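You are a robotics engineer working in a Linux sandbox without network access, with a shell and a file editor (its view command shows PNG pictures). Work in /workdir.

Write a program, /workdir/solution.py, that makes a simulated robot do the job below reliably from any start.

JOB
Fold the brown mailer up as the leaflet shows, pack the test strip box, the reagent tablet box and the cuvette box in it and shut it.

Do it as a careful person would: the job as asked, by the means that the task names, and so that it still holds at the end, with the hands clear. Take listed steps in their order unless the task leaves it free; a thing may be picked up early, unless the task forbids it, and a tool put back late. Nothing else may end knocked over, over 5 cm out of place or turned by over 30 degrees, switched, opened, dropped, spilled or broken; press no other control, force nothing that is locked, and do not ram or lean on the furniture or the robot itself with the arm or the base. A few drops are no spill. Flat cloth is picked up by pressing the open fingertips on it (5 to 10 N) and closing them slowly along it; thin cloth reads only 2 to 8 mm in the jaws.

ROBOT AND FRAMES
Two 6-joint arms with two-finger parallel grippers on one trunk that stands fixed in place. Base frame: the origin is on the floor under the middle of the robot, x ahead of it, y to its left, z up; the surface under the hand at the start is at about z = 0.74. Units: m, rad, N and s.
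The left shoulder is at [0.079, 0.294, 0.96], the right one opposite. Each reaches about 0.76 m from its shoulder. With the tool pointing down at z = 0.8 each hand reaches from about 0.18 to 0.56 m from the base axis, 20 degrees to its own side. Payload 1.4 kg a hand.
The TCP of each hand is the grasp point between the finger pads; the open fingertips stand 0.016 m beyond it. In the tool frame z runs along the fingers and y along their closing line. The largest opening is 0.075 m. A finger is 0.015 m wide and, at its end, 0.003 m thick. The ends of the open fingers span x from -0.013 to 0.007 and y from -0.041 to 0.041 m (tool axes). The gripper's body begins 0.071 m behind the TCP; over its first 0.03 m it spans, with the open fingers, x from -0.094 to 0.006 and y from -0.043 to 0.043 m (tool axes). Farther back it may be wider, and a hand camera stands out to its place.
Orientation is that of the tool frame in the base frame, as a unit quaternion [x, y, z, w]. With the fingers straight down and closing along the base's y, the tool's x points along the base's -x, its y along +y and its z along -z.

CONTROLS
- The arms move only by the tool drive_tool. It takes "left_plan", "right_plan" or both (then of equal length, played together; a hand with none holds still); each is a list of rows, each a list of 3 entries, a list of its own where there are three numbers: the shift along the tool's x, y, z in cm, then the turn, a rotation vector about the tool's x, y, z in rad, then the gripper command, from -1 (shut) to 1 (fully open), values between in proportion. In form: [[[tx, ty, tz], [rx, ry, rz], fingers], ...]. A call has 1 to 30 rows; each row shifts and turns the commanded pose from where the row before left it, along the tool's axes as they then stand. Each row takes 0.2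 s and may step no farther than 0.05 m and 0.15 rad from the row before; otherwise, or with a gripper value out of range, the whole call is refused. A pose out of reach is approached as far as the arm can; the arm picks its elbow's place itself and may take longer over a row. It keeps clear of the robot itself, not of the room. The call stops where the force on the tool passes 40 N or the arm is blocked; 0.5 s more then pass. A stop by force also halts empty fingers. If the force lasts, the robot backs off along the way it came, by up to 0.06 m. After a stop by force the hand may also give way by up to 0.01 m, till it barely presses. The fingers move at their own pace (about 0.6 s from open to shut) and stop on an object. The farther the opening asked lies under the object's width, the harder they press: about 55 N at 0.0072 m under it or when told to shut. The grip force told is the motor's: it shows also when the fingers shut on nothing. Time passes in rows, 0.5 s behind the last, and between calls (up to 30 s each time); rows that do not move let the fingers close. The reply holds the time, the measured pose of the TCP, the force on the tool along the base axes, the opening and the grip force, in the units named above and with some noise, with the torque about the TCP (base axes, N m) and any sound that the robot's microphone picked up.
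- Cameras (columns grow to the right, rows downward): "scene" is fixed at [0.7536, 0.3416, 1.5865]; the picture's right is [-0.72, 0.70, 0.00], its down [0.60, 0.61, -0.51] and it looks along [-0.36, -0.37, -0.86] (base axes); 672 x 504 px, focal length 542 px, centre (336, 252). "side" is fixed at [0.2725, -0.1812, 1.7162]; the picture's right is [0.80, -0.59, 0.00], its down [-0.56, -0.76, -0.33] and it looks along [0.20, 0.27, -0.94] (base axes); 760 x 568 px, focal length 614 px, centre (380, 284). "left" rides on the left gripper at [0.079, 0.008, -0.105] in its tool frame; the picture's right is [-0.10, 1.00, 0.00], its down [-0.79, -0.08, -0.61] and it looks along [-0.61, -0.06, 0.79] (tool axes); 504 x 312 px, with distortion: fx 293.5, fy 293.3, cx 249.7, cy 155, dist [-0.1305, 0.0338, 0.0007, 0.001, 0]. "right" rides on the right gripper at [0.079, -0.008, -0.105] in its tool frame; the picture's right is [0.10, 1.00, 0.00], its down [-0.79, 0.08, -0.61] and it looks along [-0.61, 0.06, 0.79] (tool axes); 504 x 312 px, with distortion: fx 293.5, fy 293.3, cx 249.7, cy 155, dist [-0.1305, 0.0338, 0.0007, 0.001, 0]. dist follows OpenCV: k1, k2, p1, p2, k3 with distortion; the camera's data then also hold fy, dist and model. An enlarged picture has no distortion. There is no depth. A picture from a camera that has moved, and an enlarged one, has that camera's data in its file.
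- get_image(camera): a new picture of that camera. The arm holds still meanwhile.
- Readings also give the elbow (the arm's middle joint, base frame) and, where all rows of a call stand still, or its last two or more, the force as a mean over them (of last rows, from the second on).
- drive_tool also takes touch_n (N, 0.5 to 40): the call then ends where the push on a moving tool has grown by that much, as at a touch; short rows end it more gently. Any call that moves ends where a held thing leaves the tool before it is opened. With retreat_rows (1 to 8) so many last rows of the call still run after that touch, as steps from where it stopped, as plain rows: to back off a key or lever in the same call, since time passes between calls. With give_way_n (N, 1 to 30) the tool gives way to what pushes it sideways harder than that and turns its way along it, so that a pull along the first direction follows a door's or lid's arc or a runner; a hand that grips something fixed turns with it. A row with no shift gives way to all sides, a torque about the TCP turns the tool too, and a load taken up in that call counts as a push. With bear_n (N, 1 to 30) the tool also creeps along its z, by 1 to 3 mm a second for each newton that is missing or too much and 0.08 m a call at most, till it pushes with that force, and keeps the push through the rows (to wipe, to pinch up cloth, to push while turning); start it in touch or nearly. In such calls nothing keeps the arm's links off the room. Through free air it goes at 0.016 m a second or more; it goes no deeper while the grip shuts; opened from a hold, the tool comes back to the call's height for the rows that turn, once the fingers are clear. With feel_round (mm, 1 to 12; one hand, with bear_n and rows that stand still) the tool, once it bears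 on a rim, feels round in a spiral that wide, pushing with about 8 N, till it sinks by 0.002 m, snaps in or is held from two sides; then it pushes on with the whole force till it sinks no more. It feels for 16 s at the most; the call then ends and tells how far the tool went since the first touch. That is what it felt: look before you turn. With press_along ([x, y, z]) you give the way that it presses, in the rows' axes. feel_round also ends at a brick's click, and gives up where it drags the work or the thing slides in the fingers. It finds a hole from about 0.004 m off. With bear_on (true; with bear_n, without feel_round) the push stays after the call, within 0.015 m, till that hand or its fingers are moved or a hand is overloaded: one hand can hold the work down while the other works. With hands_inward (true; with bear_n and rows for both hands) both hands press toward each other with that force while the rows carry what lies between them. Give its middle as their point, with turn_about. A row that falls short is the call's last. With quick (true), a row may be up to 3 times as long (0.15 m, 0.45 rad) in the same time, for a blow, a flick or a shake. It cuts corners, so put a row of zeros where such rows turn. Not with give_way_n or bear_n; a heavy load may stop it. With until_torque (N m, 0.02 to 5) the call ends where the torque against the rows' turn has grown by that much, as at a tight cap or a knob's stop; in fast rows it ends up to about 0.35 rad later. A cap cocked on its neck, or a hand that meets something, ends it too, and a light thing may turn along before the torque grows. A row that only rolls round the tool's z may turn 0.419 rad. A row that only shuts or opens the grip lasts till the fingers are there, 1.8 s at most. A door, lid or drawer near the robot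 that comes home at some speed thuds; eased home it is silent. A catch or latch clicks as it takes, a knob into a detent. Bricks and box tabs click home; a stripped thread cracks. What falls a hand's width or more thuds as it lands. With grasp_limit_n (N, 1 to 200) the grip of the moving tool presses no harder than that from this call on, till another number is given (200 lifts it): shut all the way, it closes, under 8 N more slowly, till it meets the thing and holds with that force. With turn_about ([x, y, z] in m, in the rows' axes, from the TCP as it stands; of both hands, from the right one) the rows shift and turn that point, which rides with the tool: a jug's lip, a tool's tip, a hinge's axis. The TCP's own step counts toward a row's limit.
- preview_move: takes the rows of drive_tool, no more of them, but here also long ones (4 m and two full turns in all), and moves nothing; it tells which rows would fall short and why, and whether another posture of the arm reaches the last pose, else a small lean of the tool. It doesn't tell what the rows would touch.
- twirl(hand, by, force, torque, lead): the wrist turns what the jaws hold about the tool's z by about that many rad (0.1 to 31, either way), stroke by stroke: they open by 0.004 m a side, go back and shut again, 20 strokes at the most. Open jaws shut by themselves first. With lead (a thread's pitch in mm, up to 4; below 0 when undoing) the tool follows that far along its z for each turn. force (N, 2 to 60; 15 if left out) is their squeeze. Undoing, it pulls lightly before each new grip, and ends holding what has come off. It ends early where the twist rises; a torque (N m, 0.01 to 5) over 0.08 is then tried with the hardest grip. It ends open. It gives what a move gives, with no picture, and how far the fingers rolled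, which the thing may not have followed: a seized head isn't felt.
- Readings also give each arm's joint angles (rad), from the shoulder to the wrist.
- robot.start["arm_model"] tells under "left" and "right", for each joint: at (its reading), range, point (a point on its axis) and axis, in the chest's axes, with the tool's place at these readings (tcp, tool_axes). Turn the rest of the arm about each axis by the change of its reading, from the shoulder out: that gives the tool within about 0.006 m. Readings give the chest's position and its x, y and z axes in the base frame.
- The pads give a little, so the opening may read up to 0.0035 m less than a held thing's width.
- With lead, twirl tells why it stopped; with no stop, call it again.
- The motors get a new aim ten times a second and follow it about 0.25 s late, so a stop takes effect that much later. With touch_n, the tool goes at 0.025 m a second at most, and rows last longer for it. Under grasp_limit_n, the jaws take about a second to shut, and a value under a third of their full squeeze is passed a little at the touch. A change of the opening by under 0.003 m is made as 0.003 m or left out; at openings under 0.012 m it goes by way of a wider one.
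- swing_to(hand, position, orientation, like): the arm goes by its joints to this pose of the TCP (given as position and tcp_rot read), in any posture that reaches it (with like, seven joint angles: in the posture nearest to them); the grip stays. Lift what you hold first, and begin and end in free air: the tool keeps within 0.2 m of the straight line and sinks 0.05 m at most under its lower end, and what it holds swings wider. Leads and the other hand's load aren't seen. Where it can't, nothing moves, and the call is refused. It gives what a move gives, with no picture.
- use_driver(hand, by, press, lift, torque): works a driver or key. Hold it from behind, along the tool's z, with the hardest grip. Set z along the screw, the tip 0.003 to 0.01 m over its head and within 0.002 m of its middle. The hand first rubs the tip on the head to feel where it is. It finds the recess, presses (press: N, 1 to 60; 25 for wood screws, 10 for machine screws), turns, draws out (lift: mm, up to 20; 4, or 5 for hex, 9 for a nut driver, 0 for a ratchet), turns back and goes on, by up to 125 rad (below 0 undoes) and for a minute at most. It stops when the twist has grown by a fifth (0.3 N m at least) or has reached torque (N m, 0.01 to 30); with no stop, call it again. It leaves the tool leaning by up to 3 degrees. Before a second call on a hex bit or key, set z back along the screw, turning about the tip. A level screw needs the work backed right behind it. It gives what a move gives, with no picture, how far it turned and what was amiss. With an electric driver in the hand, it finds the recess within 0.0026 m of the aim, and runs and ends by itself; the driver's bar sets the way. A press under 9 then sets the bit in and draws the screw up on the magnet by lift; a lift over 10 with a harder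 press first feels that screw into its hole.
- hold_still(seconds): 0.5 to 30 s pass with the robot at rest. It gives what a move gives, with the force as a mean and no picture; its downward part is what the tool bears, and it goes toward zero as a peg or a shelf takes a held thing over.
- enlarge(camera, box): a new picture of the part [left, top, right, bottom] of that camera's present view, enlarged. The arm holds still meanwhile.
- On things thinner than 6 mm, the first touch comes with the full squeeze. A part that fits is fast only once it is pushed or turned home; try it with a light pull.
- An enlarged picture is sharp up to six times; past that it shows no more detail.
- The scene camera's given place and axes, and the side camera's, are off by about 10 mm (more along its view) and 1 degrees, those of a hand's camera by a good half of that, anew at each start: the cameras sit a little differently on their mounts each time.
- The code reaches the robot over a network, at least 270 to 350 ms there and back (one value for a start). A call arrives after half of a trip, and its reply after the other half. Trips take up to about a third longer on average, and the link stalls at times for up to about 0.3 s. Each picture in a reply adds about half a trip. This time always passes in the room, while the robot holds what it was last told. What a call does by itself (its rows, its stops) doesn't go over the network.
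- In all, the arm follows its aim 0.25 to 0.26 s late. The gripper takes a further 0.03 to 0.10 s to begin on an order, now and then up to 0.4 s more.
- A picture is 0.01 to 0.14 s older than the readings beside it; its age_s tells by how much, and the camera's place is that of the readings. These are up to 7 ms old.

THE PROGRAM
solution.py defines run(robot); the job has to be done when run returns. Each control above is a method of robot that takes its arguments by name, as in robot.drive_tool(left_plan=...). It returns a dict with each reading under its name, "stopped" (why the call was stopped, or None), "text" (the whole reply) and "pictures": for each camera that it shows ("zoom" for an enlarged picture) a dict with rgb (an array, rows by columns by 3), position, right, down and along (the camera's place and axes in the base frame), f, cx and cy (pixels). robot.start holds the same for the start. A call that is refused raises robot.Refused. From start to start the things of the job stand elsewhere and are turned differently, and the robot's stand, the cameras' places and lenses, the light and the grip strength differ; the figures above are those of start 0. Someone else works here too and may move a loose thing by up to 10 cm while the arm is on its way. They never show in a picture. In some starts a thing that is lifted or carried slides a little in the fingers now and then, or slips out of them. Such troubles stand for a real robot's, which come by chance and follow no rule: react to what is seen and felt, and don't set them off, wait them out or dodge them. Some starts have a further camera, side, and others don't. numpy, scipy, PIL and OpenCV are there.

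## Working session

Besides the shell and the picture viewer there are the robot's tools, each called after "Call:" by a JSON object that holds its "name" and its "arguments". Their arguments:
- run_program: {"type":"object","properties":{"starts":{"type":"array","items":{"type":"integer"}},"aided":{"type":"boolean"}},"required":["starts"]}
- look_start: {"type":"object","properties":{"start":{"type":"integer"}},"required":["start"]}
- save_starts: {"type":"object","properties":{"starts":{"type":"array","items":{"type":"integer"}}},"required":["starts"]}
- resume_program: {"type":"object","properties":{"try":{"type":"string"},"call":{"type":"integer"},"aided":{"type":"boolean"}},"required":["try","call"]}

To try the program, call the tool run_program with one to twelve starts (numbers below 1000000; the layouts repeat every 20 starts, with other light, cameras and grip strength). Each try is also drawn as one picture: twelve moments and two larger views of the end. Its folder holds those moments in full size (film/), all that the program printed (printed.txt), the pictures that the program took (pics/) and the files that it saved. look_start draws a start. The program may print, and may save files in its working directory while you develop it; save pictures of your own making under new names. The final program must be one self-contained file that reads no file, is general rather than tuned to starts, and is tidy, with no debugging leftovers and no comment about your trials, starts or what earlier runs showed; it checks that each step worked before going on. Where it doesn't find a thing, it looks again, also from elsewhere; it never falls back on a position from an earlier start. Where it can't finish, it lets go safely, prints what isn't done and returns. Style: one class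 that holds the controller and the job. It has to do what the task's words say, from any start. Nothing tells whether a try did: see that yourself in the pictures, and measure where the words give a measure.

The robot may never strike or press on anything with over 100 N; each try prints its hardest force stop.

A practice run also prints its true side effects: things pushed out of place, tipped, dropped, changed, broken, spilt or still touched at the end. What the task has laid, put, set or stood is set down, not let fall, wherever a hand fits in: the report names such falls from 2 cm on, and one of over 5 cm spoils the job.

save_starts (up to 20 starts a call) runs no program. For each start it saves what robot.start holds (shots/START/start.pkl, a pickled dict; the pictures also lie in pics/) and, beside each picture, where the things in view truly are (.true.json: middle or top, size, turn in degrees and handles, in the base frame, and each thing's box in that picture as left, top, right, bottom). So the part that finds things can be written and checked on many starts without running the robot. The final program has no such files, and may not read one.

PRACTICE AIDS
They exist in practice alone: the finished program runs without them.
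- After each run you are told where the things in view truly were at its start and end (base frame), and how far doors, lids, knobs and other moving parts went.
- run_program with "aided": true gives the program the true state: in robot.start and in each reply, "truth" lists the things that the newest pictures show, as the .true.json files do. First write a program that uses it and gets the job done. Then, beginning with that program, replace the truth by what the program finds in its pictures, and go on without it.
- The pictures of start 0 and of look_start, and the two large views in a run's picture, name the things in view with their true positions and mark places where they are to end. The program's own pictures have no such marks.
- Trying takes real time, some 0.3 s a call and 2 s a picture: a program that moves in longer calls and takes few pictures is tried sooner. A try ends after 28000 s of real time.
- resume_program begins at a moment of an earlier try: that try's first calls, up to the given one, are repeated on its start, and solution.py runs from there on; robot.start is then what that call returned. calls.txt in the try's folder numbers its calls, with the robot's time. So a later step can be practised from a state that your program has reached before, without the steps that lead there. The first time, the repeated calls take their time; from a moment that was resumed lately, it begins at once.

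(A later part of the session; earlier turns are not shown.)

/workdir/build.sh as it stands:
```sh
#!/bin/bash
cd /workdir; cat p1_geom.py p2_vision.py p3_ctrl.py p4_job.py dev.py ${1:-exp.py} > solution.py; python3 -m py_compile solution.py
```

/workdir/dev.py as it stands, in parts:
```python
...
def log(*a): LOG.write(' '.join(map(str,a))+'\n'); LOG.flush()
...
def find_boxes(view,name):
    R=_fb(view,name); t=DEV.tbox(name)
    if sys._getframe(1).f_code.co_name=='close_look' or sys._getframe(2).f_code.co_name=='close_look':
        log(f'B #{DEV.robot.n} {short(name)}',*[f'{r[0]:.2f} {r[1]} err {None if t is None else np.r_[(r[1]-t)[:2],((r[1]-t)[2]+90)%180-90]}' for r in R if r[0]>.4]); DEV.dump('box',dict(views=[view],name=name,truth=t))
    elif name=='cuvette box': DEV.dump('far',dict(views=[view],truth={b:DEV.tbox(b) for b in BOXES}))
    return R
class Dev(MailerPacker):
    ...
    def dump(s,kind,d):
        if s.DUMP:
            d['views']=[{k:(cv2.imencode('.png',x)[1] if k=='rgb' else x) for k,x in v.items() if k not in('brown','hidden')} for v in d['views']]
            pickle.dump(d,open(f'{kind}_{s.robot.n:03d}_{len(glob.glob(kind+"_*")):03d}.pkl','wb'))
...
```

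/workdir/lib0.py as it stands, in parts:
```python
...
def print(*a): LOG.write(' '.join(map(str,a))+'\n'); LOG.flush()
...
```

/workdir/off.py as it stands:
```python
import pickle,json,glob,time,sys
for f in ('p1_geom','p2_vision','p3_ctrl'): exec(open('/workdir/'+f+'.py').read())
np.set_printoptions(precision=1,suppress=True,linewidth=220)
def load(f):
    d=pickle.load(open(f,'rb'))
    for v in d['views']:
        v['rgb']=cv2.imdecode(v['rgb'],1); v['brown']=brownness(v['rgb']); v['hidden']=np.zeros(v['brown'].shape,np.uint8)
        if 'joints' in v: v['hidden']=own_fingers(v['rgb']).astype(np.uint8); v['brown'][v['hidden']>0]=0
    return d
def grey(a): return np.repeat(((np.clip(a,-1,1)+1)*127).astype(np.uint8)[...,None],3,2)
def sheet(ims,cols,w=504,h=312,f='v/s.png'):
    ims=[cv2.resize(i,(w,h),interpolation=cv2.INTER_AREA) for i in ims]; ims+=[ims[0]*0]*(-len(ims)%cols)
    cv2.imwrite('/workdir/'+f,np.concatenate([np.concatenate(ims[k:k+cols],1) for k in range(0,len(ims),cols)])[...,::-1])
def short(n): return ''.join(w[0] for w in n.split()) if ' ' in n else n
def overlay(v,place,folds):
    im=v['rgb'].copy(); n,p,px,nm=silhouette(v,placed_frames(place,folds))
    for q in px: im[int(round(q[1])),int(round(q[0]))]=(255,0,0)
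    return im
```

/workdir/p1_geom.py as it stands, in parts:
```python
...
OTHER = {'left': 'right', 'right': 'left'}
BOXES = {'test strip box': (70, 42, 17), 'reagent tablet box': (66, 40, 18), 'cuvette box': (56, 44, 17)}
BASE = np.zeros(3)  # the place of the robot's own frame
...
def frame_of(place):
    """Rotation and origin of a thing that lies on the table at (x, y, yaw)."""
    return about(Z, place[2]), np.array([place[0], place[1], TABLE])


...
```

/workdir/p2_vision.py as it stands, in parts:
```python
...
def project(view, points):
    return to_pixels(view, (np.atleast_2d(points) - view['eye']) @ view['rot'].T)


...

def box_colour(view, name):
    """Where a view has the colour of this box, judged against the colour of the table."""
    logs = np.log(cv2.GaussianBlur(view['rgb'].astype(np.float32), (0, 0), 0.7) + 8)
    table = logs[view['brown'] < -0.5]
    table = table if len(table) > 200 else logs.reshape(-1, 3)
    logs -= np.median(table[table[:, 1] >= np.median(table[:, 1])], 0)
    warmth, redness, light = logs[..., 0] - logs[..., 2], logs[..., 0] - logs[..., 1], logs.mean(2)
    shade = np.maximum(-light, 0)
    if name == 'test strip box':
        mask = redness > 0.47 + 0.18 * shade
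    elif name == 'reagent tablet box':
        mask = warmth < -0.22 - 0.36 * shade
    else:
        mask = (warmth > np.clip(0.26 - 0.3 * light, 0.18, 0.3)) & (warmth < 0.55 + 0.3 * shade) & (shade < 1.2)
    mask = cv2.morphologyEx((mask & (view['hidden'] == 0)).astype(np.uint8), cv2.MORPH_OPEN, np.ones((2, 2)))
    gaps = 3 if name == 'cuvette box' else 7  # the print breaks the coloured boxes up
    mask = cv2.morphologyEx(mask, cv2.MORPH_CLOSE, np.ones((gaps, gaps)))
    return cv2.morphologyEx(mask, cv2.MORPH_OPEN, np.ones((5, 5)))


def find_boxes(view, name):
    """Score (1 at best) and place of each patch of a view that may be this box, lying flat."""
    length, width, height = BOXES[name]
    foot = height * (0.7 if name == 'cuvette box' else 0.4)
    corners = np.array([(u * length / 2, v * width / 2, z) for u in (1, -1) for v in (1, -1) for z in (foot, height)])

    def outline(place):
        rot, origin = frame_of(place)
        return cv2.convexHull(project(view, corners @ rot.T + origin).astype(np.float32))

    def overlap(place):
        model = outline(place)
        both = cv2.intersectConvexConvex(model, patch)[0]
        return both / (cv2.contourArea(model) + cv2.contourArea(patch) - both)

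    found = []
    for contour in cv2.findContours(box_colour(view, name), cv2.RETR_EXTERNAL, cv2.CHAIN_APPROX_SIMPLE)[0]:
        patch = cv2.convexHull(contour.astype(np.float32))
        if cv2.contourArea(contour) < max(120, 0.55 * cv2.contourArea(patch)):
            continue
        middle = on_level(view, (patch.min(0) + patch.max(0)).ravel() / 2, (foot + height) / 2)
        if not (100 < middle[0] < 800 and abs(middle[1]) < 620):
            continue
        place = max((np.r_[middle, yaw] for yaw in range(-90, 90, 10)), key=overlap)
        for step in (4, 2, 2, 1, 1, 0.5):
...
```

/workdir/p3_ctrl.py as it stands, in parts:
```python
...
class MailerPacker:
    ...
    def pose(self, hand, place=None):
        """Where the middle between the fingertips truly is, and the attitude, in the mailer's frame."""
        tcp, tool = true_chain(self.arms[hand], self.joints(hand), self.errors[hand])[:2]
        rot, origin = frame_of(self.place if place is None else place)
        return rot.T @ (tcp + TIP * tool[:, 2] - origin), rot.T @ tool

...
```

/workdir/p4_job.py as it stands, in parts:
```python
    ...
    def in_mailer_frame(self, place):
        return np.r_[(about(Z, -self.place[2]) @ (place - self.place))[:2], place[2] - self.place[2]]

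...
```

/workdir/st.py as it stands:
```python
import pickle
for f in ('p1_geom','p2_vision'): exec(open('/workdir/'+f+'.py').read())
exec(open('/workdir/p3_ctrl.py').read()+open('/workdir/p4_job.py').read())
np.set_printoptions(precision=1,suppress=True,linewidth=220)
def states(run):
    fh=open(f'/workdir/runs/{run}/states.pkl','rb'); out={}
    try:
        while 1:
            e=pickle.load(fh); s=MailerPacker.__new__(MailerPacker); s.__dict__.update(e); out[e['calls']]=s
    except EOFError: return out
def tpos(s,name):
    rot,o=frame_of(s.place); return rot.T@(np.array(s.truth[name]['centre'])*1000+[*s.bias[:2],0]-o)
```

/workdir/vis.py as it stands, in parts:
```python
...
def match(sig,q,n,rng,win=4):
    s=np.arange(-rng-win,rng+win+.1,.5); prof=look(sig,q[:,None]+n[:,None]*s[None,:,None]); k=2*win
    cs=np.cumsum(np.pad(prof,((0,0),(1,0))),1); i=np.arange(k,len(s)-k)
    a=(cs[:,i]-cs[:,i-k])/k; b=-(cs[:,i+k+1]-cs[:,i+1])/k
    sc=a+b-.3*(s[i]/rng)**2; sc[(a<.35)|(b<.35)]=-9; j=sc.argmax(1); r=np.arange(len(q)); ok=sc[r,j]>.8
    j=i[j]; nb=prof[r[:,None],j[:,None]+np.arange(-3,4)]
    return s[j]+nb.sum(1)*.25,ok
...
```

```bash
cd /workdir; cat > t3.py <<'E'
from st import *
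for run,c0 in (('074_start35',326),('074_start33',276),('074_start39',317),('074_start46',314),('074_start47',293),('074_start50',281)):
    S=states(run); print(run)
    for c in range(c0-1,c0+4):
        s=S[c]; t=s.truth; g=lambda n:t['brown mailer '+n]['now']
        m=t['brown mailer']; tp=np.array([m['centre'][0]*1000,m['centre'][1]*1000,m['yaw']+90])+s.bias
        p,R=s.pose('left',tp)
        print(' ',c,' '.join(f"{''.join(w[0] for w in n.split())}={g(n):.1f}" for n in ('back wall','lid','left lid wing','left back ear','left front ear','left outer wall','left wall top','left inner wall')),p,s.in_mailer_frame(tp))
E
python3 t3.py
```

```text
074_start35
  325 bw=85.1 l=7.1 llw=8.6 lbe=85.3 lfe=90.2 low=7.5 lwt=4.5 liw=4.0 [  2.4 209.    8.7] [ 0.  -3.4  0.8]
  326 bw=85.1 l=7.1 llw=9.2 lbe=87.0 lfe=90.2 low=82.0 lwt=7.1 liw=6.3 [ -5.8 123.1  81.9] [ 1.  -4.5 -0.2]
  327 bw=85.1 l=7.1 llw=9.2 lbe=90.9 lfe=90.2 low=90.4 lwt=25.4 liw=13.6 [-9.1 88.9 74.4] [ 1.  -4.5 -0.2]
  328 bw=85.1 l=7.1 llw=9.2 lbe=94.5 lfe=90.2 low=89.2 lwt=67.3 liw=33.0 [-8.7 82.4 52.2] [ 1.  -4.5 -0.2]
  329 bw=76.6 l=7.1 llw=9.2 lbe=90.8 lfe=90.2 low=89.1 lwt=59.1 liw=88.0 [-8.1 88.9 26.3] [ 1.  -4.5 -0.2]
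074_start33
  275 bw=85.9 l=3.2 llw=9.7 lbe=86.6 lfe=85.5 low=7.2 lwt=4.9 liw=4.6 [ -4.1 206.3   7.5] [-0.  -1.3 -0.2]
  276 bw=85.9 l=3.2 llw=9.7 lbe=88.6 lfe=89.2 low=84.3 lwt=7.0 liw=6.2 [ -7.9 118.4  81.7] [-0.  -0.3 -0.2]
  277 bw=85.9 l=3.2 llw=9.7 lbe=90.1 lfe=90.0 low=90.4 lwt=31.4 liw=13.3 [-9.5 84.2 72.7] [-0.  -0.3 -0.2]
  278 bw=85.8 l=3.2 llw=9.7 lbe=89.5 lfe=89.5 low=89.8 lwt=86.8 liw=11.5 [-9.4 78.6 51.8] [-0.  -0.3 -0.2]
  279 bw=85.9 l=3.2 llw=9.7 lbe=89.7 lfe=89.4 low=88.7 lwt=97.5 liw=48.0 [-11.7  86.6  26.3] [-0.  -0.3 -0.2]
074_start39
  316 bw=83.7 l=3.6 llw=8.3 lbe=84.2 lfe=89.1 low=8.1 lwt=4.6 liw=4.1 [ -8.5 209.   10.8] [-0.9 -1.8 -0.4]
  317 bw=83.7 l=3.6 llw=8.3 lbe=88.1 lfe=89.1 low=82.9 lwt=7.1 liw=6.3 [ -9.1 121.2  82.2] [-0.9 -1.8 -0.4]
  318 bw=83.7 l=3.6 llw=8.3 lbe=90.1 lfe=90.0 low=90.4 lwt=27.8 liw=13.6 [-11.2  86.3  74.7] [-0.9 -1.8 -0.4]
  319 bw=83.7 l=3.6 llw=8.3 lbe=89.5 lfe=89.5 low=89.8 lwt=83.3 liw=11.7 [-10.6  79.6  53.9] [-0.9 -1.8 -0.4]
  320 bw=83.6 l=3.6 llw=8.3 lbe=89.5 lfe=89.5 low=89.8 lwt=89.3 liw=56.9 [-12.6  88.9  28.1] [-0.9 -1.8 -0.4]
074_start46
  313 bw=84.4 l=4.1 llw=9.9 lbe=84.4 lfe=89.5 low=7.9 lwt=5.0 liw=4.5 [-12.4 205.8   6.3] [ 2.2 -3.1 -0.7]
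  314 bw=84.4 l=4.1 llw=9.9 lbe=88.3 lfe=89.5 low=83.4 lwt=7.1 liw=6.3 [-12.9 120.   81.3] [ 2.2 -3.1 -0.7]
  315 bw=84.4 l=4.1 llw=9.9 lbe=90.1 lfe=90.0 low=90.4 lwt=26.6 liw=13.5 [-14.1  85.6  74.5] [ 2.2 -3.1 -0.7]
  316 bw=83.6 l=4.1 llw=9.9 lbe=89.1 lfe=89.7 low=88.1 lwt=86.3 liw=11.6 [-15.4  79.7  51.6] [ 2.2 -3.1 -0.7]
  317 bw=83.9 l=4.1 llw=9.9 lbe=89.4 lfe=89.4 low=88.4 lwt=91.3 liw=52.8 [-16.6  87.4  26.9] [ 2.2 -3.1 -0.7]
074_start47
  292 bw=83.9 l=5.2 llw=9.2 lbe=84.7 lfe=91.2 low=9.8 lwt=6.2 liw=5.6 [-12.6 201.1   9. ] [ 2.4 -0.8 -0.4]
  293 bw=83.9 l=5.2 llw=9.2 lbe=88.6 lfe=91.2 low=85.0 lwt=7.3 liw=6.3 [-11.  116.5  83.7] [ 2.4 -0.8 -0.4]
  294 bw=83.9 l=5.2 llw=9.2 lbe=90.4 lfe=91.4 low=90.4 lwt=30.8 liw=13.5 [-13.6  82.1  74.5] [ 2.4 -0.8 -0.4]
  295 bw=83.9 l=5.2 llw=9.2 lbe=90.6 lfe=92.2 low=90.4 lwt=83.0 liw=11.7 [-12.8  78.9  53. ] [ 2.4 -1.8 -0.4]
  296 bw=83.9 l=5.2 llw=9.2 lbe=89.6 lfe=91.3 low=90.1 lwt=90.4 liw=50.1 [-13.5  84.8  27.8] [ 2.4 -1.8 -0.4]
074_start50
  280 bw=83.7 l=2.5 llw=9.3 lbe=87.4 lfe=86.6 low=7.9 lwt=4.3 liw=3.8 [ -6.6 207.5   7.5] [ 0.7 -2.1 -0. ]
  281 bw=83.7 l=2.5 llw=9.4 lbe=88.5 lfe=89.1 low=84.4 lwt=7.2 liw=6.4 [ -6.8 118.7  82.6] [ 0.7 -2.1 -0. ]
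  282 bw=83.7 l=2.5 llw=9.4 lbe=90.1 lfe=90.0 low=90.4 lwt=29.9 liw=13.5 [-9.1 83.3 74.3] [ 0.7 -2.1 -0. ]
  283 bw=83.7 l=2.5 llw=9.4 lbe=89.2 lfe=89.4 low=88.4 lwt=85.8 liw=11.5 [-9.  78.3 52.4] [ 0.7 -2.1 -0. ]
  284 bw=83.9 l=2.5 llw=9.4 lbe=89.3 lfe=89.4 low=88.3 lwt=91.5 liw=50.5 [-9.1 85.  27.1] [ 0.7 -2.1 -0. ]
```

```bash
cd /workdir; for n in 47 50; do grep -B9 -A3 "X let_go Interrupted('stopped" runs/074_start$n/log.txt | cut -c1-190; echo; done
```

```text
  #434 wait > 
  #435 fold_wing:1342 |r [  25 -180  165] e[-1.  -0.9 -2.8] F[ 3 -1 -1] g0.0 > rw=88
  #436 lid_held:1216 |l [ 52 165 157] e[-2.1 -1.   4.2] F[-4 -3  1] g24.2 > lw=9 floor=0
  #437 survey:858 |l [-30 158 172] e[-0.  -2.5  2.4] F[1 0 1] g75.0 |r [ -30 -160  166] e[-0.4 -0.1 -4.4] F[2 0 0] g74.5 > 
  #440 survey:858 |l [  8 168 172] e[-2.  -1.7  2.3] F[2 0 2] g75.0 |r [   9 -173  164] e[-0.6 -2.8 -5.6] F[2 1 1] g74.5 > 
  #443 survey:858 |l [-42 187 114] e[-1.6 -3.4  3.5] F[3 0 1] g75.0 |r [ -41 -191  103] e[-0.7 -0.8 -6.7] F[-3 -1  0] g74.5 > 
S #445 [383.9   4.3  -0.9] err [-0.5  0.5 -1.2] lfe=90 rfe=90 lt=80 li=99 lo=90 rt=81 ro=90 ri=98 front=90 rbe=90 lbe=90 back=90 rw=88 lw=9(12) lid=2 flap=55
== 17 fold the left wing: call 445 t 834 real 1440
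  #448 front_wall_held:1189 |r [-31 -38  48] e[23.  19.5 14.9] F[-1  0  1] g35.7 > rt=95 ri=86 U=19 V=35
X let_go Interrupted('stopped in row 9 (right hand): the force on the tool passed its limit at 40 N (the readings are from after the stop); the commanded pose is now the measured one')
  #449 let_go:744 |l [343 207 168] e[-0.3  0.2  0. ] F[-2 -1 -1] g75.0 > lid=4
  #450 let_go:744 |r [ 346 -101  123] e[-0.6 -0.2  0.5] F[4 0 0] g55.7 > TH=2
  #451 survey:858 |l [-31 160 170] e[-0.5  0.3 -0.2] F[2 1 0] g75.0 |r [ -30 -160  170] e[0.  0.1 0.4] F[0 1 0] g74.5 > 

  #433 wait > 
  #434 fold_wing:1342 |r [  22 -183  171] e[-2.8 -3.6  2.8] F[-2  0 -2] g0.0 > rw=89
  #435 lid_held:1216 |l [ 55 165 155] e[ 0.9 -1.4  2.1] F[-4 -4  0] g24.1 > lw=9
  #436 survey:858 |l [-28 158 172] e[ 1.8 -2.   2. ] F[-2  2 -1] g75.0 |r [ -32 -164  173] e[-2.1 -4.1  2.6] F[1 1 0] g75.0 > 
  #439 survey:858 |l [ 11 168 173] e[ 0.9 -1.7  2.6] F[2 0 0] g75.0 |r [   7 -174  172] e[-2.7 -4.4  2.4] F[2 0 0] g75.0 > 
  #442 survey:858 |l [-38 188 111] e[ 1.8 -1.7  1.1] F[ 4 -2  0] g75.0 |r [ -41 -197  113] e[-1.5 -6.7  3.4] F[-1  0  1] g75.0 > 
S #444 [402.6   4.2   1.1] err [ 0.5  0.9 -0.5] rfe=90 front=90 ro=90 rt=81 ri=98 rbe=90 back=90 lfe=90 lo=90 lt=81 lbe=90 li=98 lw=9(13) flap=59 rw=89
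== 17 fold the left wing: call 444 t 854 real 1407
  #447 front_wall_held:1189 |r [-54 -83  66] e[  0.3 -25.2  32.5] F[0 0 1] g36.1 > rt=89 ri=91 U=2 V=3
X let_go Interrupted('stopped in row 9 (right hand): the force on the tool passed its limit at 40 N (the readings are from after the stop); the commanded pose is now the measured one')
  #448 let_go:744 |l [356 206 167] e[-1.4 -1.3 -1.1] F[-1  0 -2] g75.0 > 
  #449 let_go:744 |r [ 350 -138  147] e[-1.2 -0.5 -0.5] F[ 1  0 -2] g56.0 > 
  #450 survey:858 |l [-31 160 171] e[-0.9  0.2  0.8] F[ 2 -1  1] g75.0 |r [ -30 -159  170] e[ 0.3  0.5 -0.1] F[-3  0  0] g75.0 > 
```

```bash
cd /workdir; cat > dr.py <<'E'
import re,glob,sys
import numpy as np
for d in sorted(glob.glob(f'runs/{sys.argv[1]}*')):
    acc={'l':[],'r':[]}; out={'l':[],'r':[]}; step=0
    for l in open(d+'/log.txt'):
        if l.startswith('== ') and l.split()[1].isdigit(): step=int(l.split()[1])
        if ' survey:' in l:
            for h,e in re.findall(r'\|([lr]) \[.*?\] e\[(.*?)\]',l): acc[h].append([float(x) for x in e.split()])
        if l.startswith('S '):
            for h in acc:
                if acc[h]: out[h].append(f'{step}:{np.linalg.norm(np.mean(acc[h],0)):.0f}'); acc[h]=[]
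    if len(out['l'])>9:
        for h in out: print(d[-2:],h,*out[h])
E
python3 dr.py 074; grep -h -v '^ *#[0-9]* [a-z_]*:[0-9]* .*g[0-9.]* > ' runs/074_start47/log.txt | grep '^  #' | grep -v wait | cut -c1-250 | head
```

```text
33 l 2:0 2:2 3:1 4:1 5:0 5:1 6:1 7:1 8:0 9:2 10:2 11:1 11:3 12:2 13:2 14:2 15:2 16:3 17:3 17:2 17:2 17:3 18:1
33 r 2:1 2:2 3:1 4:2 5:2 5:2 6:3 7:3 8:1 9:2 10:1 11:1 12:1 12:1 13:1 14:1 15:2 16:1 16:1 17:1 17:1 18:1
35 l 2:1 2:1 2:1 2:1 3:2 4:1 4:1 5:1 5:2 6:1 7:1 7:2 8:3 9:2 10:2 11:2 11:1 11:1 11:1 11:1 11:1
35 r 2:1 2:1 2:1 2:1 3:1 4:1 4:1 5:2 5:3 6:2 7:2 7:2 8:3 9:2 10:2 11:0 11:1 11:1
39 l 2:2 2:3 2:3 3:2 4:3 4:3 4:3 5:3 5:3 6:3 7:3 8:3 9:3 10:3 11:3 11:3 12:3 13:3 13:4 14:4 15:4 16:4 17:4 17:4 18:1
39 r 2:1 2:1 2:0 3:0 4:1 4:0 4:1 5:1 5:2 6:1 7:1 8:2 9:3 10:3 11:3 12:3 12:3 13:4 13:4 14:5 15:5 16:5 16:5 17:5 18:0
46 l 2:1 2:1 3:0 4:1 4:1 4:1 4:1 5:1 5:2 6:2 7:2 8:2 9:2 10:2 11:2 11:2 12:3 13:3 14:3 14:3 15:4 16:3 17:3 17:5 18:4
46 r 2:1 2:2 3:1 4:1 4:1 4:1 4:1 5:1 5:2 6:2 7:1 8:2 9:2 10:2 11:0 12:1 12:2 13:1 14:0 14:0 15:2 16:2 16:2 17:1 18:1
47 l 2:1 2:1 2:1 3:1 4:2 5:2 5:2 6:2 7:2 8:2 9:3 10:3 11:2 11:3 12:3 13:3 14:3 15:4 16:4 17:1 17:1 17:1 18:1
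47 r 2:1 2:1 2:1 3:1 4:2 5:2 5:3 6:4 7:3 8:4 9:4 10:4 11:5 12:5 12:4 13:5 14:6 15:6 16:5 16:6 17:0 17:0 18:0
50 l 2:1 2:1 2:2 3:1 4:2 5:1 5:2 6:3 7:2 8:2 9:3 10:3 11:3 11:3 12:4 13:2 13:2 14:2 15:2 16:3 17:1 17:0 17:0 18:0
50 r 2:0 2:1 2:1 3:1 4:1 5:2 5:2 6:1 7:2 8:2 9:2 10:3 11:4 12:4 12:4 13:5 13:4 14:5 15:6 16:6 16:6 17:1 17:0 18:0
  #306 snap_in:1286 |l [-14  96  16] e[-8.   2.3  2. ] F[-4  2 29] g9.0 heard: click, click > lt=80 li=100 lo=90
  #344 snap_in:1286 |r [ -9 -97  12] e[-3.  -2.8 -4.6] F[-5  0 25] g9.0 heard: click, click > rt=81 ri=99
```

```bash
cd /workdir; cat > t3.py <<'E'
exec(open('off.py').read())
ims=[]
for f in sorted(glob.glob('runs/074_start28/box_04[48]*'))+sorted(glob.glob('runs/074_start28/far_*'))[2:3]:
    d=load(f); v=d['views'][0]; ims+=[v['rgb'],np.repeat(box_colour(v,'test strip box')[...,None]*255,3,2)]
    print(f,[(round(s,2),p) for s,p in find_boxes(v,'test strip box')])
sheet(ims,2)
E
python3 t3.py
```

```text
runs/074_start28/box_044_000.pkl []
runs/074_start28/box_048_002.pkl [(0.53, array([768.6, 361.7,  -3. ])), (0.09, array([729. , 477.6,  35.5]))]
runs/074_start28/far_042_002.pkl [(0.96, array([250.1, 393.6,   4. ]))]
```

View /workdir/v/s.png

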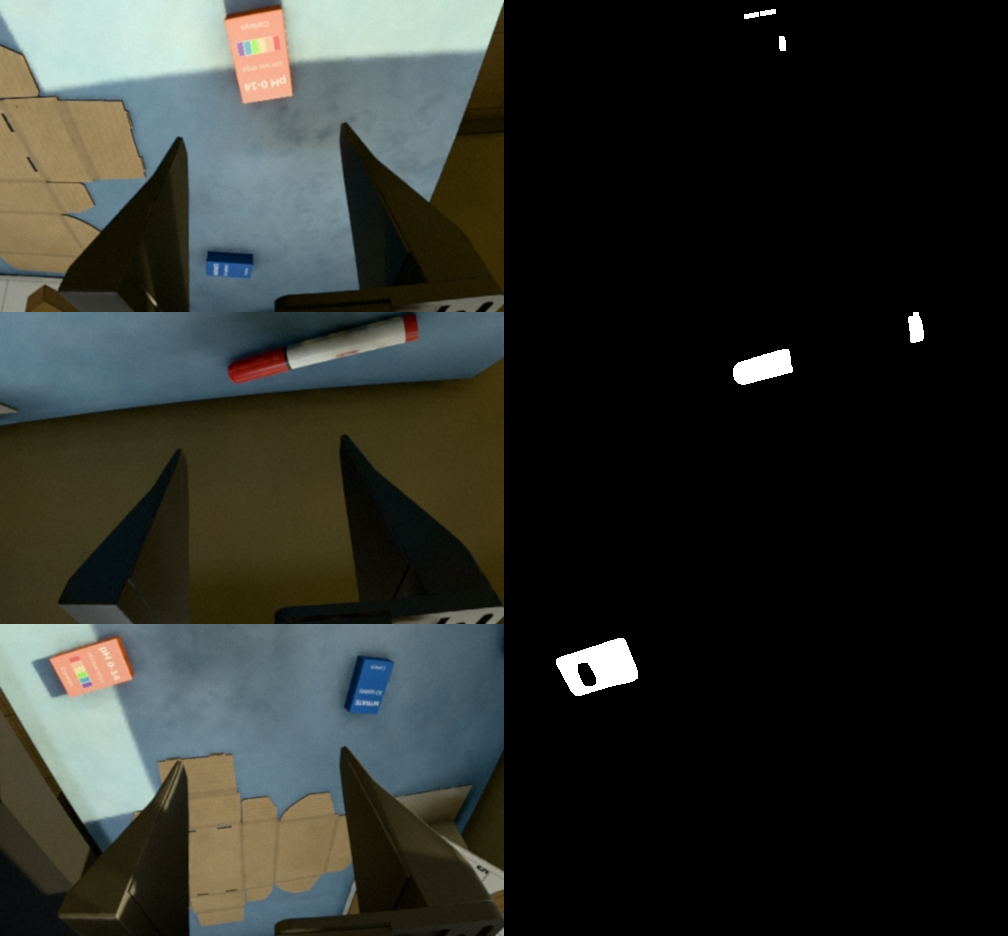

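```bash
cd /workdir; cat boxds.py t2.py; ls runs/*/box_*.pkl | wc -l; ls runs/*/far_*.pkl | wc -l
```

```text
exec(open('off.py').read())
# dataset of crops round each box in search views / close looks
D=[]
for r in sorted(glob.glob('runs/06[1-7]_start*')):
    fs=sorted(glob.glob(r+'/far_*'))[:8]+sorted(glob.glob(r+'/scene_*'))+sorted(glob.glob(r+'/box_*'))[:6]
    for f in fs:
        d=load(f); t=d['truth'] if isinstance(d['truth'],dict) else {d['name']:d['truth']}
        D.append((f,d['views'][0],t))
def corners(name,p):
    l,w,h=BOXES[name]; rot,o=frame_of(p); return np.array([(u*l/2,v*w/2,h) for u,v in((1,1),(1,-1),(-1,-1),(-1,1))])@rot.T+o
def visible(v,name,p):
    q=project(v,corners(name,p)); H,W=v['rgb'].shape[:2]
    if not((q>3).all() and (q<[W-3,H-3]).all()): return False
    m=np.zeros((H,W),np.uint8); cv2.fillConvexPoly(m,q.astype(np.int32),1); return (v['hidden'][m>0].mean()<.05)
exec(open('boxds.py').read())
ims=[]
for name in BOXES:
    rows={};E=[];FP=[]
    for f,v,t in D:
        if t.get(name) is None: continue
        R=find_boxes(v,name)
        FP+=[(round(s,2),f.split('/')[1][9:]+f.split('/')[2][0],*p[:2].round()) for s,p in R if s>.55 and np.linalg.norm((p-t[name])[:2])>50 and (p[0]<575 or abs(p[1])>240) and 'box' in f+'box'*('064' not in f)]
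        if not visible(v,name,t[name]): continue
        sc,p=max([(s,p) for s,p in R if np.linalg.norm((p-t[name])[:2])<35]+[(0,t[name])],key=lambda x:x[0])
        rows.setdefault(f.split('/')[1],[]).append(f.split('/')[2][0]+f'{sc*100:.0f}')
        if 'box_' in f and sc: E.append(np.r_[(p-t[name])[:2],((p-t[name])[2]+90)%180-90])
        if sc>.8 or '/064' in f or 'scene' in f: continue
        q=project(v,corners(name,t[name])); c=q.mean(0); r=np.ptp(q,axis=0).max()*.9
        im=cv2.getRectSubPix(v['rgb'],(int(2*r),int(2*r)),tuple(c)); m=cv2.getRectSubPix(box_colour(v,name)*255,(int(2*r),int(2*r)),tuple(c))
        im=cv2.resize(im,(160,160)); m=(cv2.resize(m,(160,160))>127).astype(np.uint8)
        cv2.drawContours(im,cv2.findContours(m,cv2.RETR_LIST,cv2.CHAIN_APPROX_NONE)[0],-1,(0,255,0),1)
        cv2.putText(im,f.split('/')[1][9:]+f.split('/')[2][0]+f'{sc*100:.0f}',(2,14),0,.5,(255,255,0)); ims.append(im)
    print(name,'err mean',np.mean(E,0),'max',np.abs(E).max(0),'FP',[tuple(map(str,x)) for x in sorted(FP)[::-1][:6]]); print(' | '.join(k[9:]+': '+' '.join(x) for k,x in rows.items() if '061' not in k))
sheet(ims,8,160,160)
257
344
```

```bash
cd /workdir; cp p2_vision.py old/p2_074.py; python3 - <<'E'
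s=open('p2_vision.py').read()
a=s.index('def box_colour'); b=s.index('def find_boxes')
s=s[:a]+'''def box_colour(view, name, leeway=0.0):
    """Where a view has the colour of this box, judged against the colour of the table."""
    logs = np.log(cv2.GaussianBlur(view['rgb'].astype(np.float32), (0, 0), 0.7) + 8)
    table = logs[(view['brown'] < -0.5) & (view['rgb'].max(2) < 225)]
    table = table if len(table) > 200 else logs.reshape(-1, 3)
    logs -= np.median(table[table[:, 1] >= np.median(table[:, 1])], 0)
    warmth, redness, light = logs[..., 0] - logs[..., 2], logs[..., 0] - logs[..., 1], logs.mean(2)
    shade = np.maximum(-light, 0)
    if name == 'test strip box':
        mask = redness > 0.47 + 0.18 * shade - leeway
    elif name == 'reagent tablet box':
        mask = warmth < -0.22 - 0.36 * shade + leeway
    else:
        mask = warmth > np.clip(0.26 - 0.3 * light, 0.18, 0.3) - 0.7 * leeway
        mask &= (warmth < 0.55 + 0.3 * shade) & (shade < 1.2)
    mask = cv2.morphologyEx((mask & (view['hidden'] == 0)).astype(np.uint8), cv2.MORPH_OPEN, np.ones((2, 2)))
    gaps = 3 if name == 'cuvette box' else 7  # the print breaks the coloured boxes up
    mask = cv2.morphologyEx(mask, cv2.MORPH_CLOSE, np.ones((gaps, gaps)))
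    return cv2.morphologyEx(mask, cv2.MORPH_OPEN, np.ones((5, 5)))


'''+s[b:]
s=s.replace('def find_boxes(view, name):','def find_boxes(view, name, leeway=0.0):').replace('cv2.findContours(box_colour(view, name), ','cv2.findContours(box_colour(view, name, leeway), ')
open('p2_vision.py','w').write(s)
E
cat > t2.py <<'E'
exec(open('off.py').read())
def corners(name,p):
    l,w,h=BOXES[name]; rot,o=frame_of(p); return np.array([(u*l/2,v*w/2,h) for u,v in((1,1),(1,-1),(-1,-1),(-1,1))])@rot.T+o
def visible(v,name,p):
    q=project(v,corners(name,p)); H,W=v['rgb'].shape[:2]
    if not((q>3).all() and (q<[W-3,H-3]).all()): return False
    m=np.zeros((H,W),np.uint8); cv2.fillConvexPoly(m,q.astype(np.int32),1); return (v['hidden'][m>0].mean()<.05)
res=[]
for r in sorted(glob.glob(sys.argv[1])):
    for f in sorted(glob.glob(r+'/far_*'))[:8]+sorted(glob.glob(r+'/box_*')):
        d=load(f); t=d['truth'] if isinstance(d['truth'],dict) else {d['name']:d['truth']}; v=d['views'][0]
        for name,p in t.items():
            if p is None: continue
            res.append((f,name,p,visible(v,name,p),[find_boxes(v,name,l) for l in (0,.1,-.1,.18,-.2)]))
pickle.dump(res,open(sys.argv[2],'wb'))
E
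(python3 t2.py 'runs/06[1-35-7]_start*' v/r1.pkl &  python3 t2.py 'runs/07[04]_start*' v/r2.pkl; wait); cat > t4.py <<'E'
import pickle,numpy as np,sys
np.set_printoptions(precision=1,suppress=True,linewidth=220)
res=sum((pickle.load(open(f,'rb')) for f in sys.argv[1:]),[])
for name in ('test strip box','reagent tablet box','cuvette box'):
  for kind in ('box_','far_'):
    R=[r for r in res if r[1]==name and kind in r[0]]
    for sel in ([0],[0,1,2],[0,1,2,3,4]):
        hit=[];E=[];fp=[];bad=[]
        for f,_,t,vis,F in R:
            c=[x for k in sel for x in F[k]]
            fp+=[(round(s,2),f[9:-8],*p[:2].round()) for s,p in c if s>.7 and np.linalg.norm((p-t)[:2])>35 and (p[0]<575 or abs(p[1])>240)][:1]
            if not vis: continue
            s,p=max([(s,p) for s,p in c if np.linalg.norm((p-t)[:2])<35]+[(0,t)],key=lambda x:x[0]); hit.append(s)
            if s>.7: E.append(np.r_[np.linalg.norm((p-t)[:2]),abs(((p-t)[2]+90)%180-90)])
            if s<.8: bad.append(f[9:-8]+f':{s:.2f}')
        hit=np.array(hit); print(name[:6],kind,len(sel),len(hit),'>.7',(hit>.7).sum(),'>.8',(hit>.8).sum(),'err95',np.percentile(E,95,axis=0),'max',np.max(E,0),'fp',len(fp),*(bad[:5] if len(sel)==3 else []),*[' '.join(map(str,x)) for x in sorted(fp)[::-1][:3] if len(sel)==3])
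E
python3 t4.py v/r1.pkl v/r2.pkl
```

```text
test s box_ 1 41 >.7 39 >.8 37 err95 [4.5 0.8] max [4.8 1.3] fp 0
test s box_ 3 41 >.7 41 >.8 41 err95 [4.5 0.8] max [4.8 2. ] fp 0
test s box_ 5 41 >.7 41 >.8 41 err95 [4.5 0.8] max [4.8 2. ] fp 2
test s far_ 1 55 >.7 55 >.8 55 err95 [4.5 1.8] max [6.2 4.5] fp 0
test s far_ 3 55 >.7 55 >.8 55 err95 [4.5 1.3] max [6.1 1.5] fp 1 0.72 start31/far_042 429.0 -265.0
test s far_ 5 55 >.7 55 >.8 55 err95 [4.6 1.3] max [6.4 1.5] fp 7
reagen box_ 1 53 >.7 53 >.8 53 err95 [5.1 1.6] max [5.9 2.8] fp 0
reagen box_ 3 53 >.7 53 >.8 53 err95 [5.1 1.8] max [5.9 2.8] fp 0
reagen box_ 5 53 >.7 53 >.8 53 err95 [5.2 1.5] max [5.9 2.1] fp 2
reagen far_ 1 69 >.7 69 >.8 69 err95 [5.  3.7] max [9.1 5.4] fp 0
reagen far_ 3 69 >.7 69 >.8 69 err95 [4.9 2.6] max [9.1 4.9] fp 0
reagen far_ 5 69 >.7 69 >.8 69 err95 [4.9 1.7] max [9.1 3.9] fp 39
cuvett box_ 1 44 >.7 44 >.8 44 err95 [4.7 1.2] max [5.  1.5] fp 0
cuvett box_ 3 44 >.7 44 >.8 44 err95 [4.4 1.2] max [5.4 2.9] fp 0
cuvett box_ 5 44 >.7 44 >.8 44 err95 [4.4 1.2] max [5.4 2.9] fp 0
cuvett far_ 1 67 >.7 65 >.8 65 err95 [8.7 5.4] max [ 9.9 11.7] fp 1
cuvett far_ 3 67 >.7 66 >.8 66 err95 [7.7 8.7] max [10.9 87.5] fp 1 start24/far_042:0.00 0.74 start24/far_042 663.0 -288.0
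cuvett far_ 5 67 >.7 66 >.8 66 err95 [7.6 8.7] max [ 9.2 84.5] fp 2
```

```bash
cd /workdir; cat > sh.py <<'E'
import pickle,glob,re,sys
import numpy as np
from st import states
for d in sorted(glob.glob(f'runs/{sys.argv[1]}*')):
    L=open(d+'/log.txt').read().split('\n'); 
    if not any(' shut:' in l for l in L): continue
    S=states(d[5:]); out=[]
    for l in L:
        m=re.match(r'  #(\d+) (shut|tuck_in|press_lid):(\d+) ',l)
        if m and int(m[1]) in S:
            s=S[int(m[1])]; t=s.truth; g=lambda n:t['brown mailer '+n]['now']; mm=t['brown mailer']
            tp=s.in_mailer_frame(np.array([mm['centre'][0]*1000,mm['centre'][1]*1000,mm['yaw']+90])+s.bias)
            if not out: out.append(f"#{m[1]} w{g('left lid wing'):.0f},{g('right lid wing'):.0f}")
            o=f"{g('lid')+g('back wall')-90:.0f}/{g('tuck flap'):.0f}"+(f"u{tp[0]:.0f}" if abs(tp[0])>2.5 else '')+(f"F{s.reading['right_wrist_force'][2]:.0f}" if s.reading['right_wrist_force'][2]>7 else '')+('!' if s.reading['stopped'] else '')
            if o!=out[-1]: out.append(o)
    print(d[-7:],*out)
E
python3 sh.py 074; grep -h 'B inside' runs/074*/log.txt | cut -c1-90
```

```text
start33 #474 w86,89 0/60 5/102 11/99 16/92 20/88 30/79 39/75 47/75 46/75 51/79 50/79 55/90 54/90 56/101u3 55/110u5 59/112u5 61/112u5 62/112u5 63/117u5 64/115u4 65/114u4 71/103u-16 72/103u-16 80/99u-18 86/94u-18 88/92u-18 89/92u-19
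start39 #507 w92,90 1/68 3/98 11/95 15/91 19/88u-4 28/80u-4 39/78u-4 46/77u-4 45/78u-4 48/88u-4 47/104u-4 50/115u-3 49/124 52/127 53/127 53/131 56/130 56/129 59/131u-3 64/128u-5 75/102u-23 73/103u-23 68/104u-17 65/105u-16 66/105u-16 71/104u-17 73/103u-17 83/97u-19 86/95u-19 88/92u-19 89/92u-19
start46 #507 w92,89 2/58 4/94 12/93 16/85 20/82 29/77 39/71 46/72 46/73 51/80 50/80 54/94 53/93 56/103 56/115 56/119 57/120 56/120 57/121 58/120 60/122 62/122 63/121u-3 73/103u-18 73/103u-19 70/104u-19 70/104u-19F8 70/104u-19F10 70/104u-19F14 80/99u-19 85/96u-19 88/93u-19 88/93u-20
start47 #485 w90,88 3/55 8/92F7 14/90 19/82 24/76 32/71 42/70 48/70 47/69 53/71 51/71 56/83 55/83 58/93u4 57/102u5 60/105u5 62/108u5 63/107u5 64/110u5 64/107u5 65/106u5 70/104u-12 70/103u-12 74/102u-12 83/97u-14 87/94u-14 90/91u-14
start50 #484 w91,89 -0/59 4/97 10/93 15/88 19/85 29/75 39/72 46/72 51/81 50/81 55/92 54/92 54/102 54/114u3 55/119u3 56/119u3 57/120u3 57/119u3 58/119u3 60/122 64/119 76/101u-18 76/101u-19 74/102u-17 82/98u-18 86/94u-19 89/91u-19
B inside tsb 0.0 0.0 0.0 0.0 0.0 0.0 true [ -3.3 426.7  -0.2] 0
B inside tsb 0.7 1.45 0.48 1.46 0.0 0.47 true [-1.1 55.9 -0.2] 0
B inside rtb 0.0 0.0 0.0 0.0 0.0 0.0 true [103.5 426.   -0.2] 0
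B inside rtb 1.02 1.07 1.02 1.08 0.57 0.63 true [ 0.9  0.9 -0.2] 0
B inside cb 0.0 0.0 0.0 0.0 0.0 0.0 true [  -5.6 -432.1 -180.2] 0
B inside cb 1.27 0.8 1.26 0.54 0.25 0.0 true [  -0.   -53.6 -180.2] 0
B inside tsb 0.0 0.0 0.0 0.0 0.0 0.0 true [ -18.1  428.9 -177.1] 0
B inside tsb 0.0 0.0 0.0 0.0 0.0 0.0 true [   0.4  349.3 -178.1] 0
B inside tsb 0.8 1.48 0.54 1.46 0.0 0.63 true [  2.   53.7 179. ] 0
B inside rtb 0.0 0.0 0.0 0.0 0.0 0.0 true [ 90.4 432.    2. ] 0
B inside rtb 1.02 1.11 0.98 1.12 0.64 0.75 true [ 2.3 -0.6 -1.1] 0
B inside cb 0.0 0.0 0.0 0.0 0.0 0.0 true [  -2.5 -418.2  -27.1] 0
B inside cb 1.15 0.91 1.21 0.63 0.49 0.0 true [  3.3 -51.9   0.4] 0
B inside tsb 0.0 0.0 0.0 0.0 0.0 0.0 true [ -4.4 398.3 176.4] 0
B inside tsb 0.84 1.44 0.6 1.44 0.19 0.65 true [  1.8  50.5 179.4] 0
B inside rtb 0.0 0.0 0.0 0.0 0.0 0.0 true [-143.   399.6  -21.6] 0
B inside rtb 0.0 0.0 0.0 0.0 0.0 0.0 true [-13.9 427.4   1.4] 0
B inside rtb 1.0 1.09 0.98 1.1 0.59 0.72 true [ 0.1 -0.2 -0.6] 0
B inside cb 0.0 0.0 0.0 0.0 0.0 0.0 true [  14.9 -428.9 -178.6] 0
B inside cb 1.27 0.8 1.2 0.49 0.46 0.0 true [  2.4 -54.4 179.2] 0
B inside tsb 0.0 0.0 0.0 0.0 0.0 0.0 true [  -4.8  422.6 -179.2] 0
B inside tsb 0.81 1.5 0.44 1.45 0.0 0.77 true [   7.5   56.  -178.4] 0
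B inside rtb 0.0 0.0 0.0 0.0 0.0 0.0 true [  95.4  430.  -178.4] 0
B inside rtb 1.02 1.09 0.99 1.07 0.94 0.72 true [   8.1   -2.6 -178.4] 0
B inside cb 0.0 0.0 0.0 0.0 0.0 0.0 true [   4.8 -434.8 -178.4] 0
B inside cb 1.17 0.88 1.22 0.55 0.57 0.0 true [  6.4 -54.3 180.3] 0
B inside tsb 0.0 0.0 0.0 0.0 0.0 0.0 true [   7.3  489.2 -129. ] 0
B inside tsb 0.0 0.0 0.0 0.0 0.0 0.0 true [  26.1  586.7 -119.9] 0
B inside tsb 0.83 1.52 0.48 1.46 0.0 0.63 true [   9.1   52.4 -179.6] 0
B inside rtb 0.0 0.0 0.0 0.0 0.0 0.0 true [  87.5  422.1 -180.6] 0
B inside rtb 1.02 1.07 1.01 1.07 0.49 0.6 true [   3.9   -1.4 -180.6] 0
B inside cb 0.0 0.0 0.0 0.0 0.0 0.0 true [ -20.5 -436.4   -1.6] 0
B inside cb 1.14 0.75 1.22 0.54 0.06 0.0 true [  1.5 -58.1   0.7] 0
```

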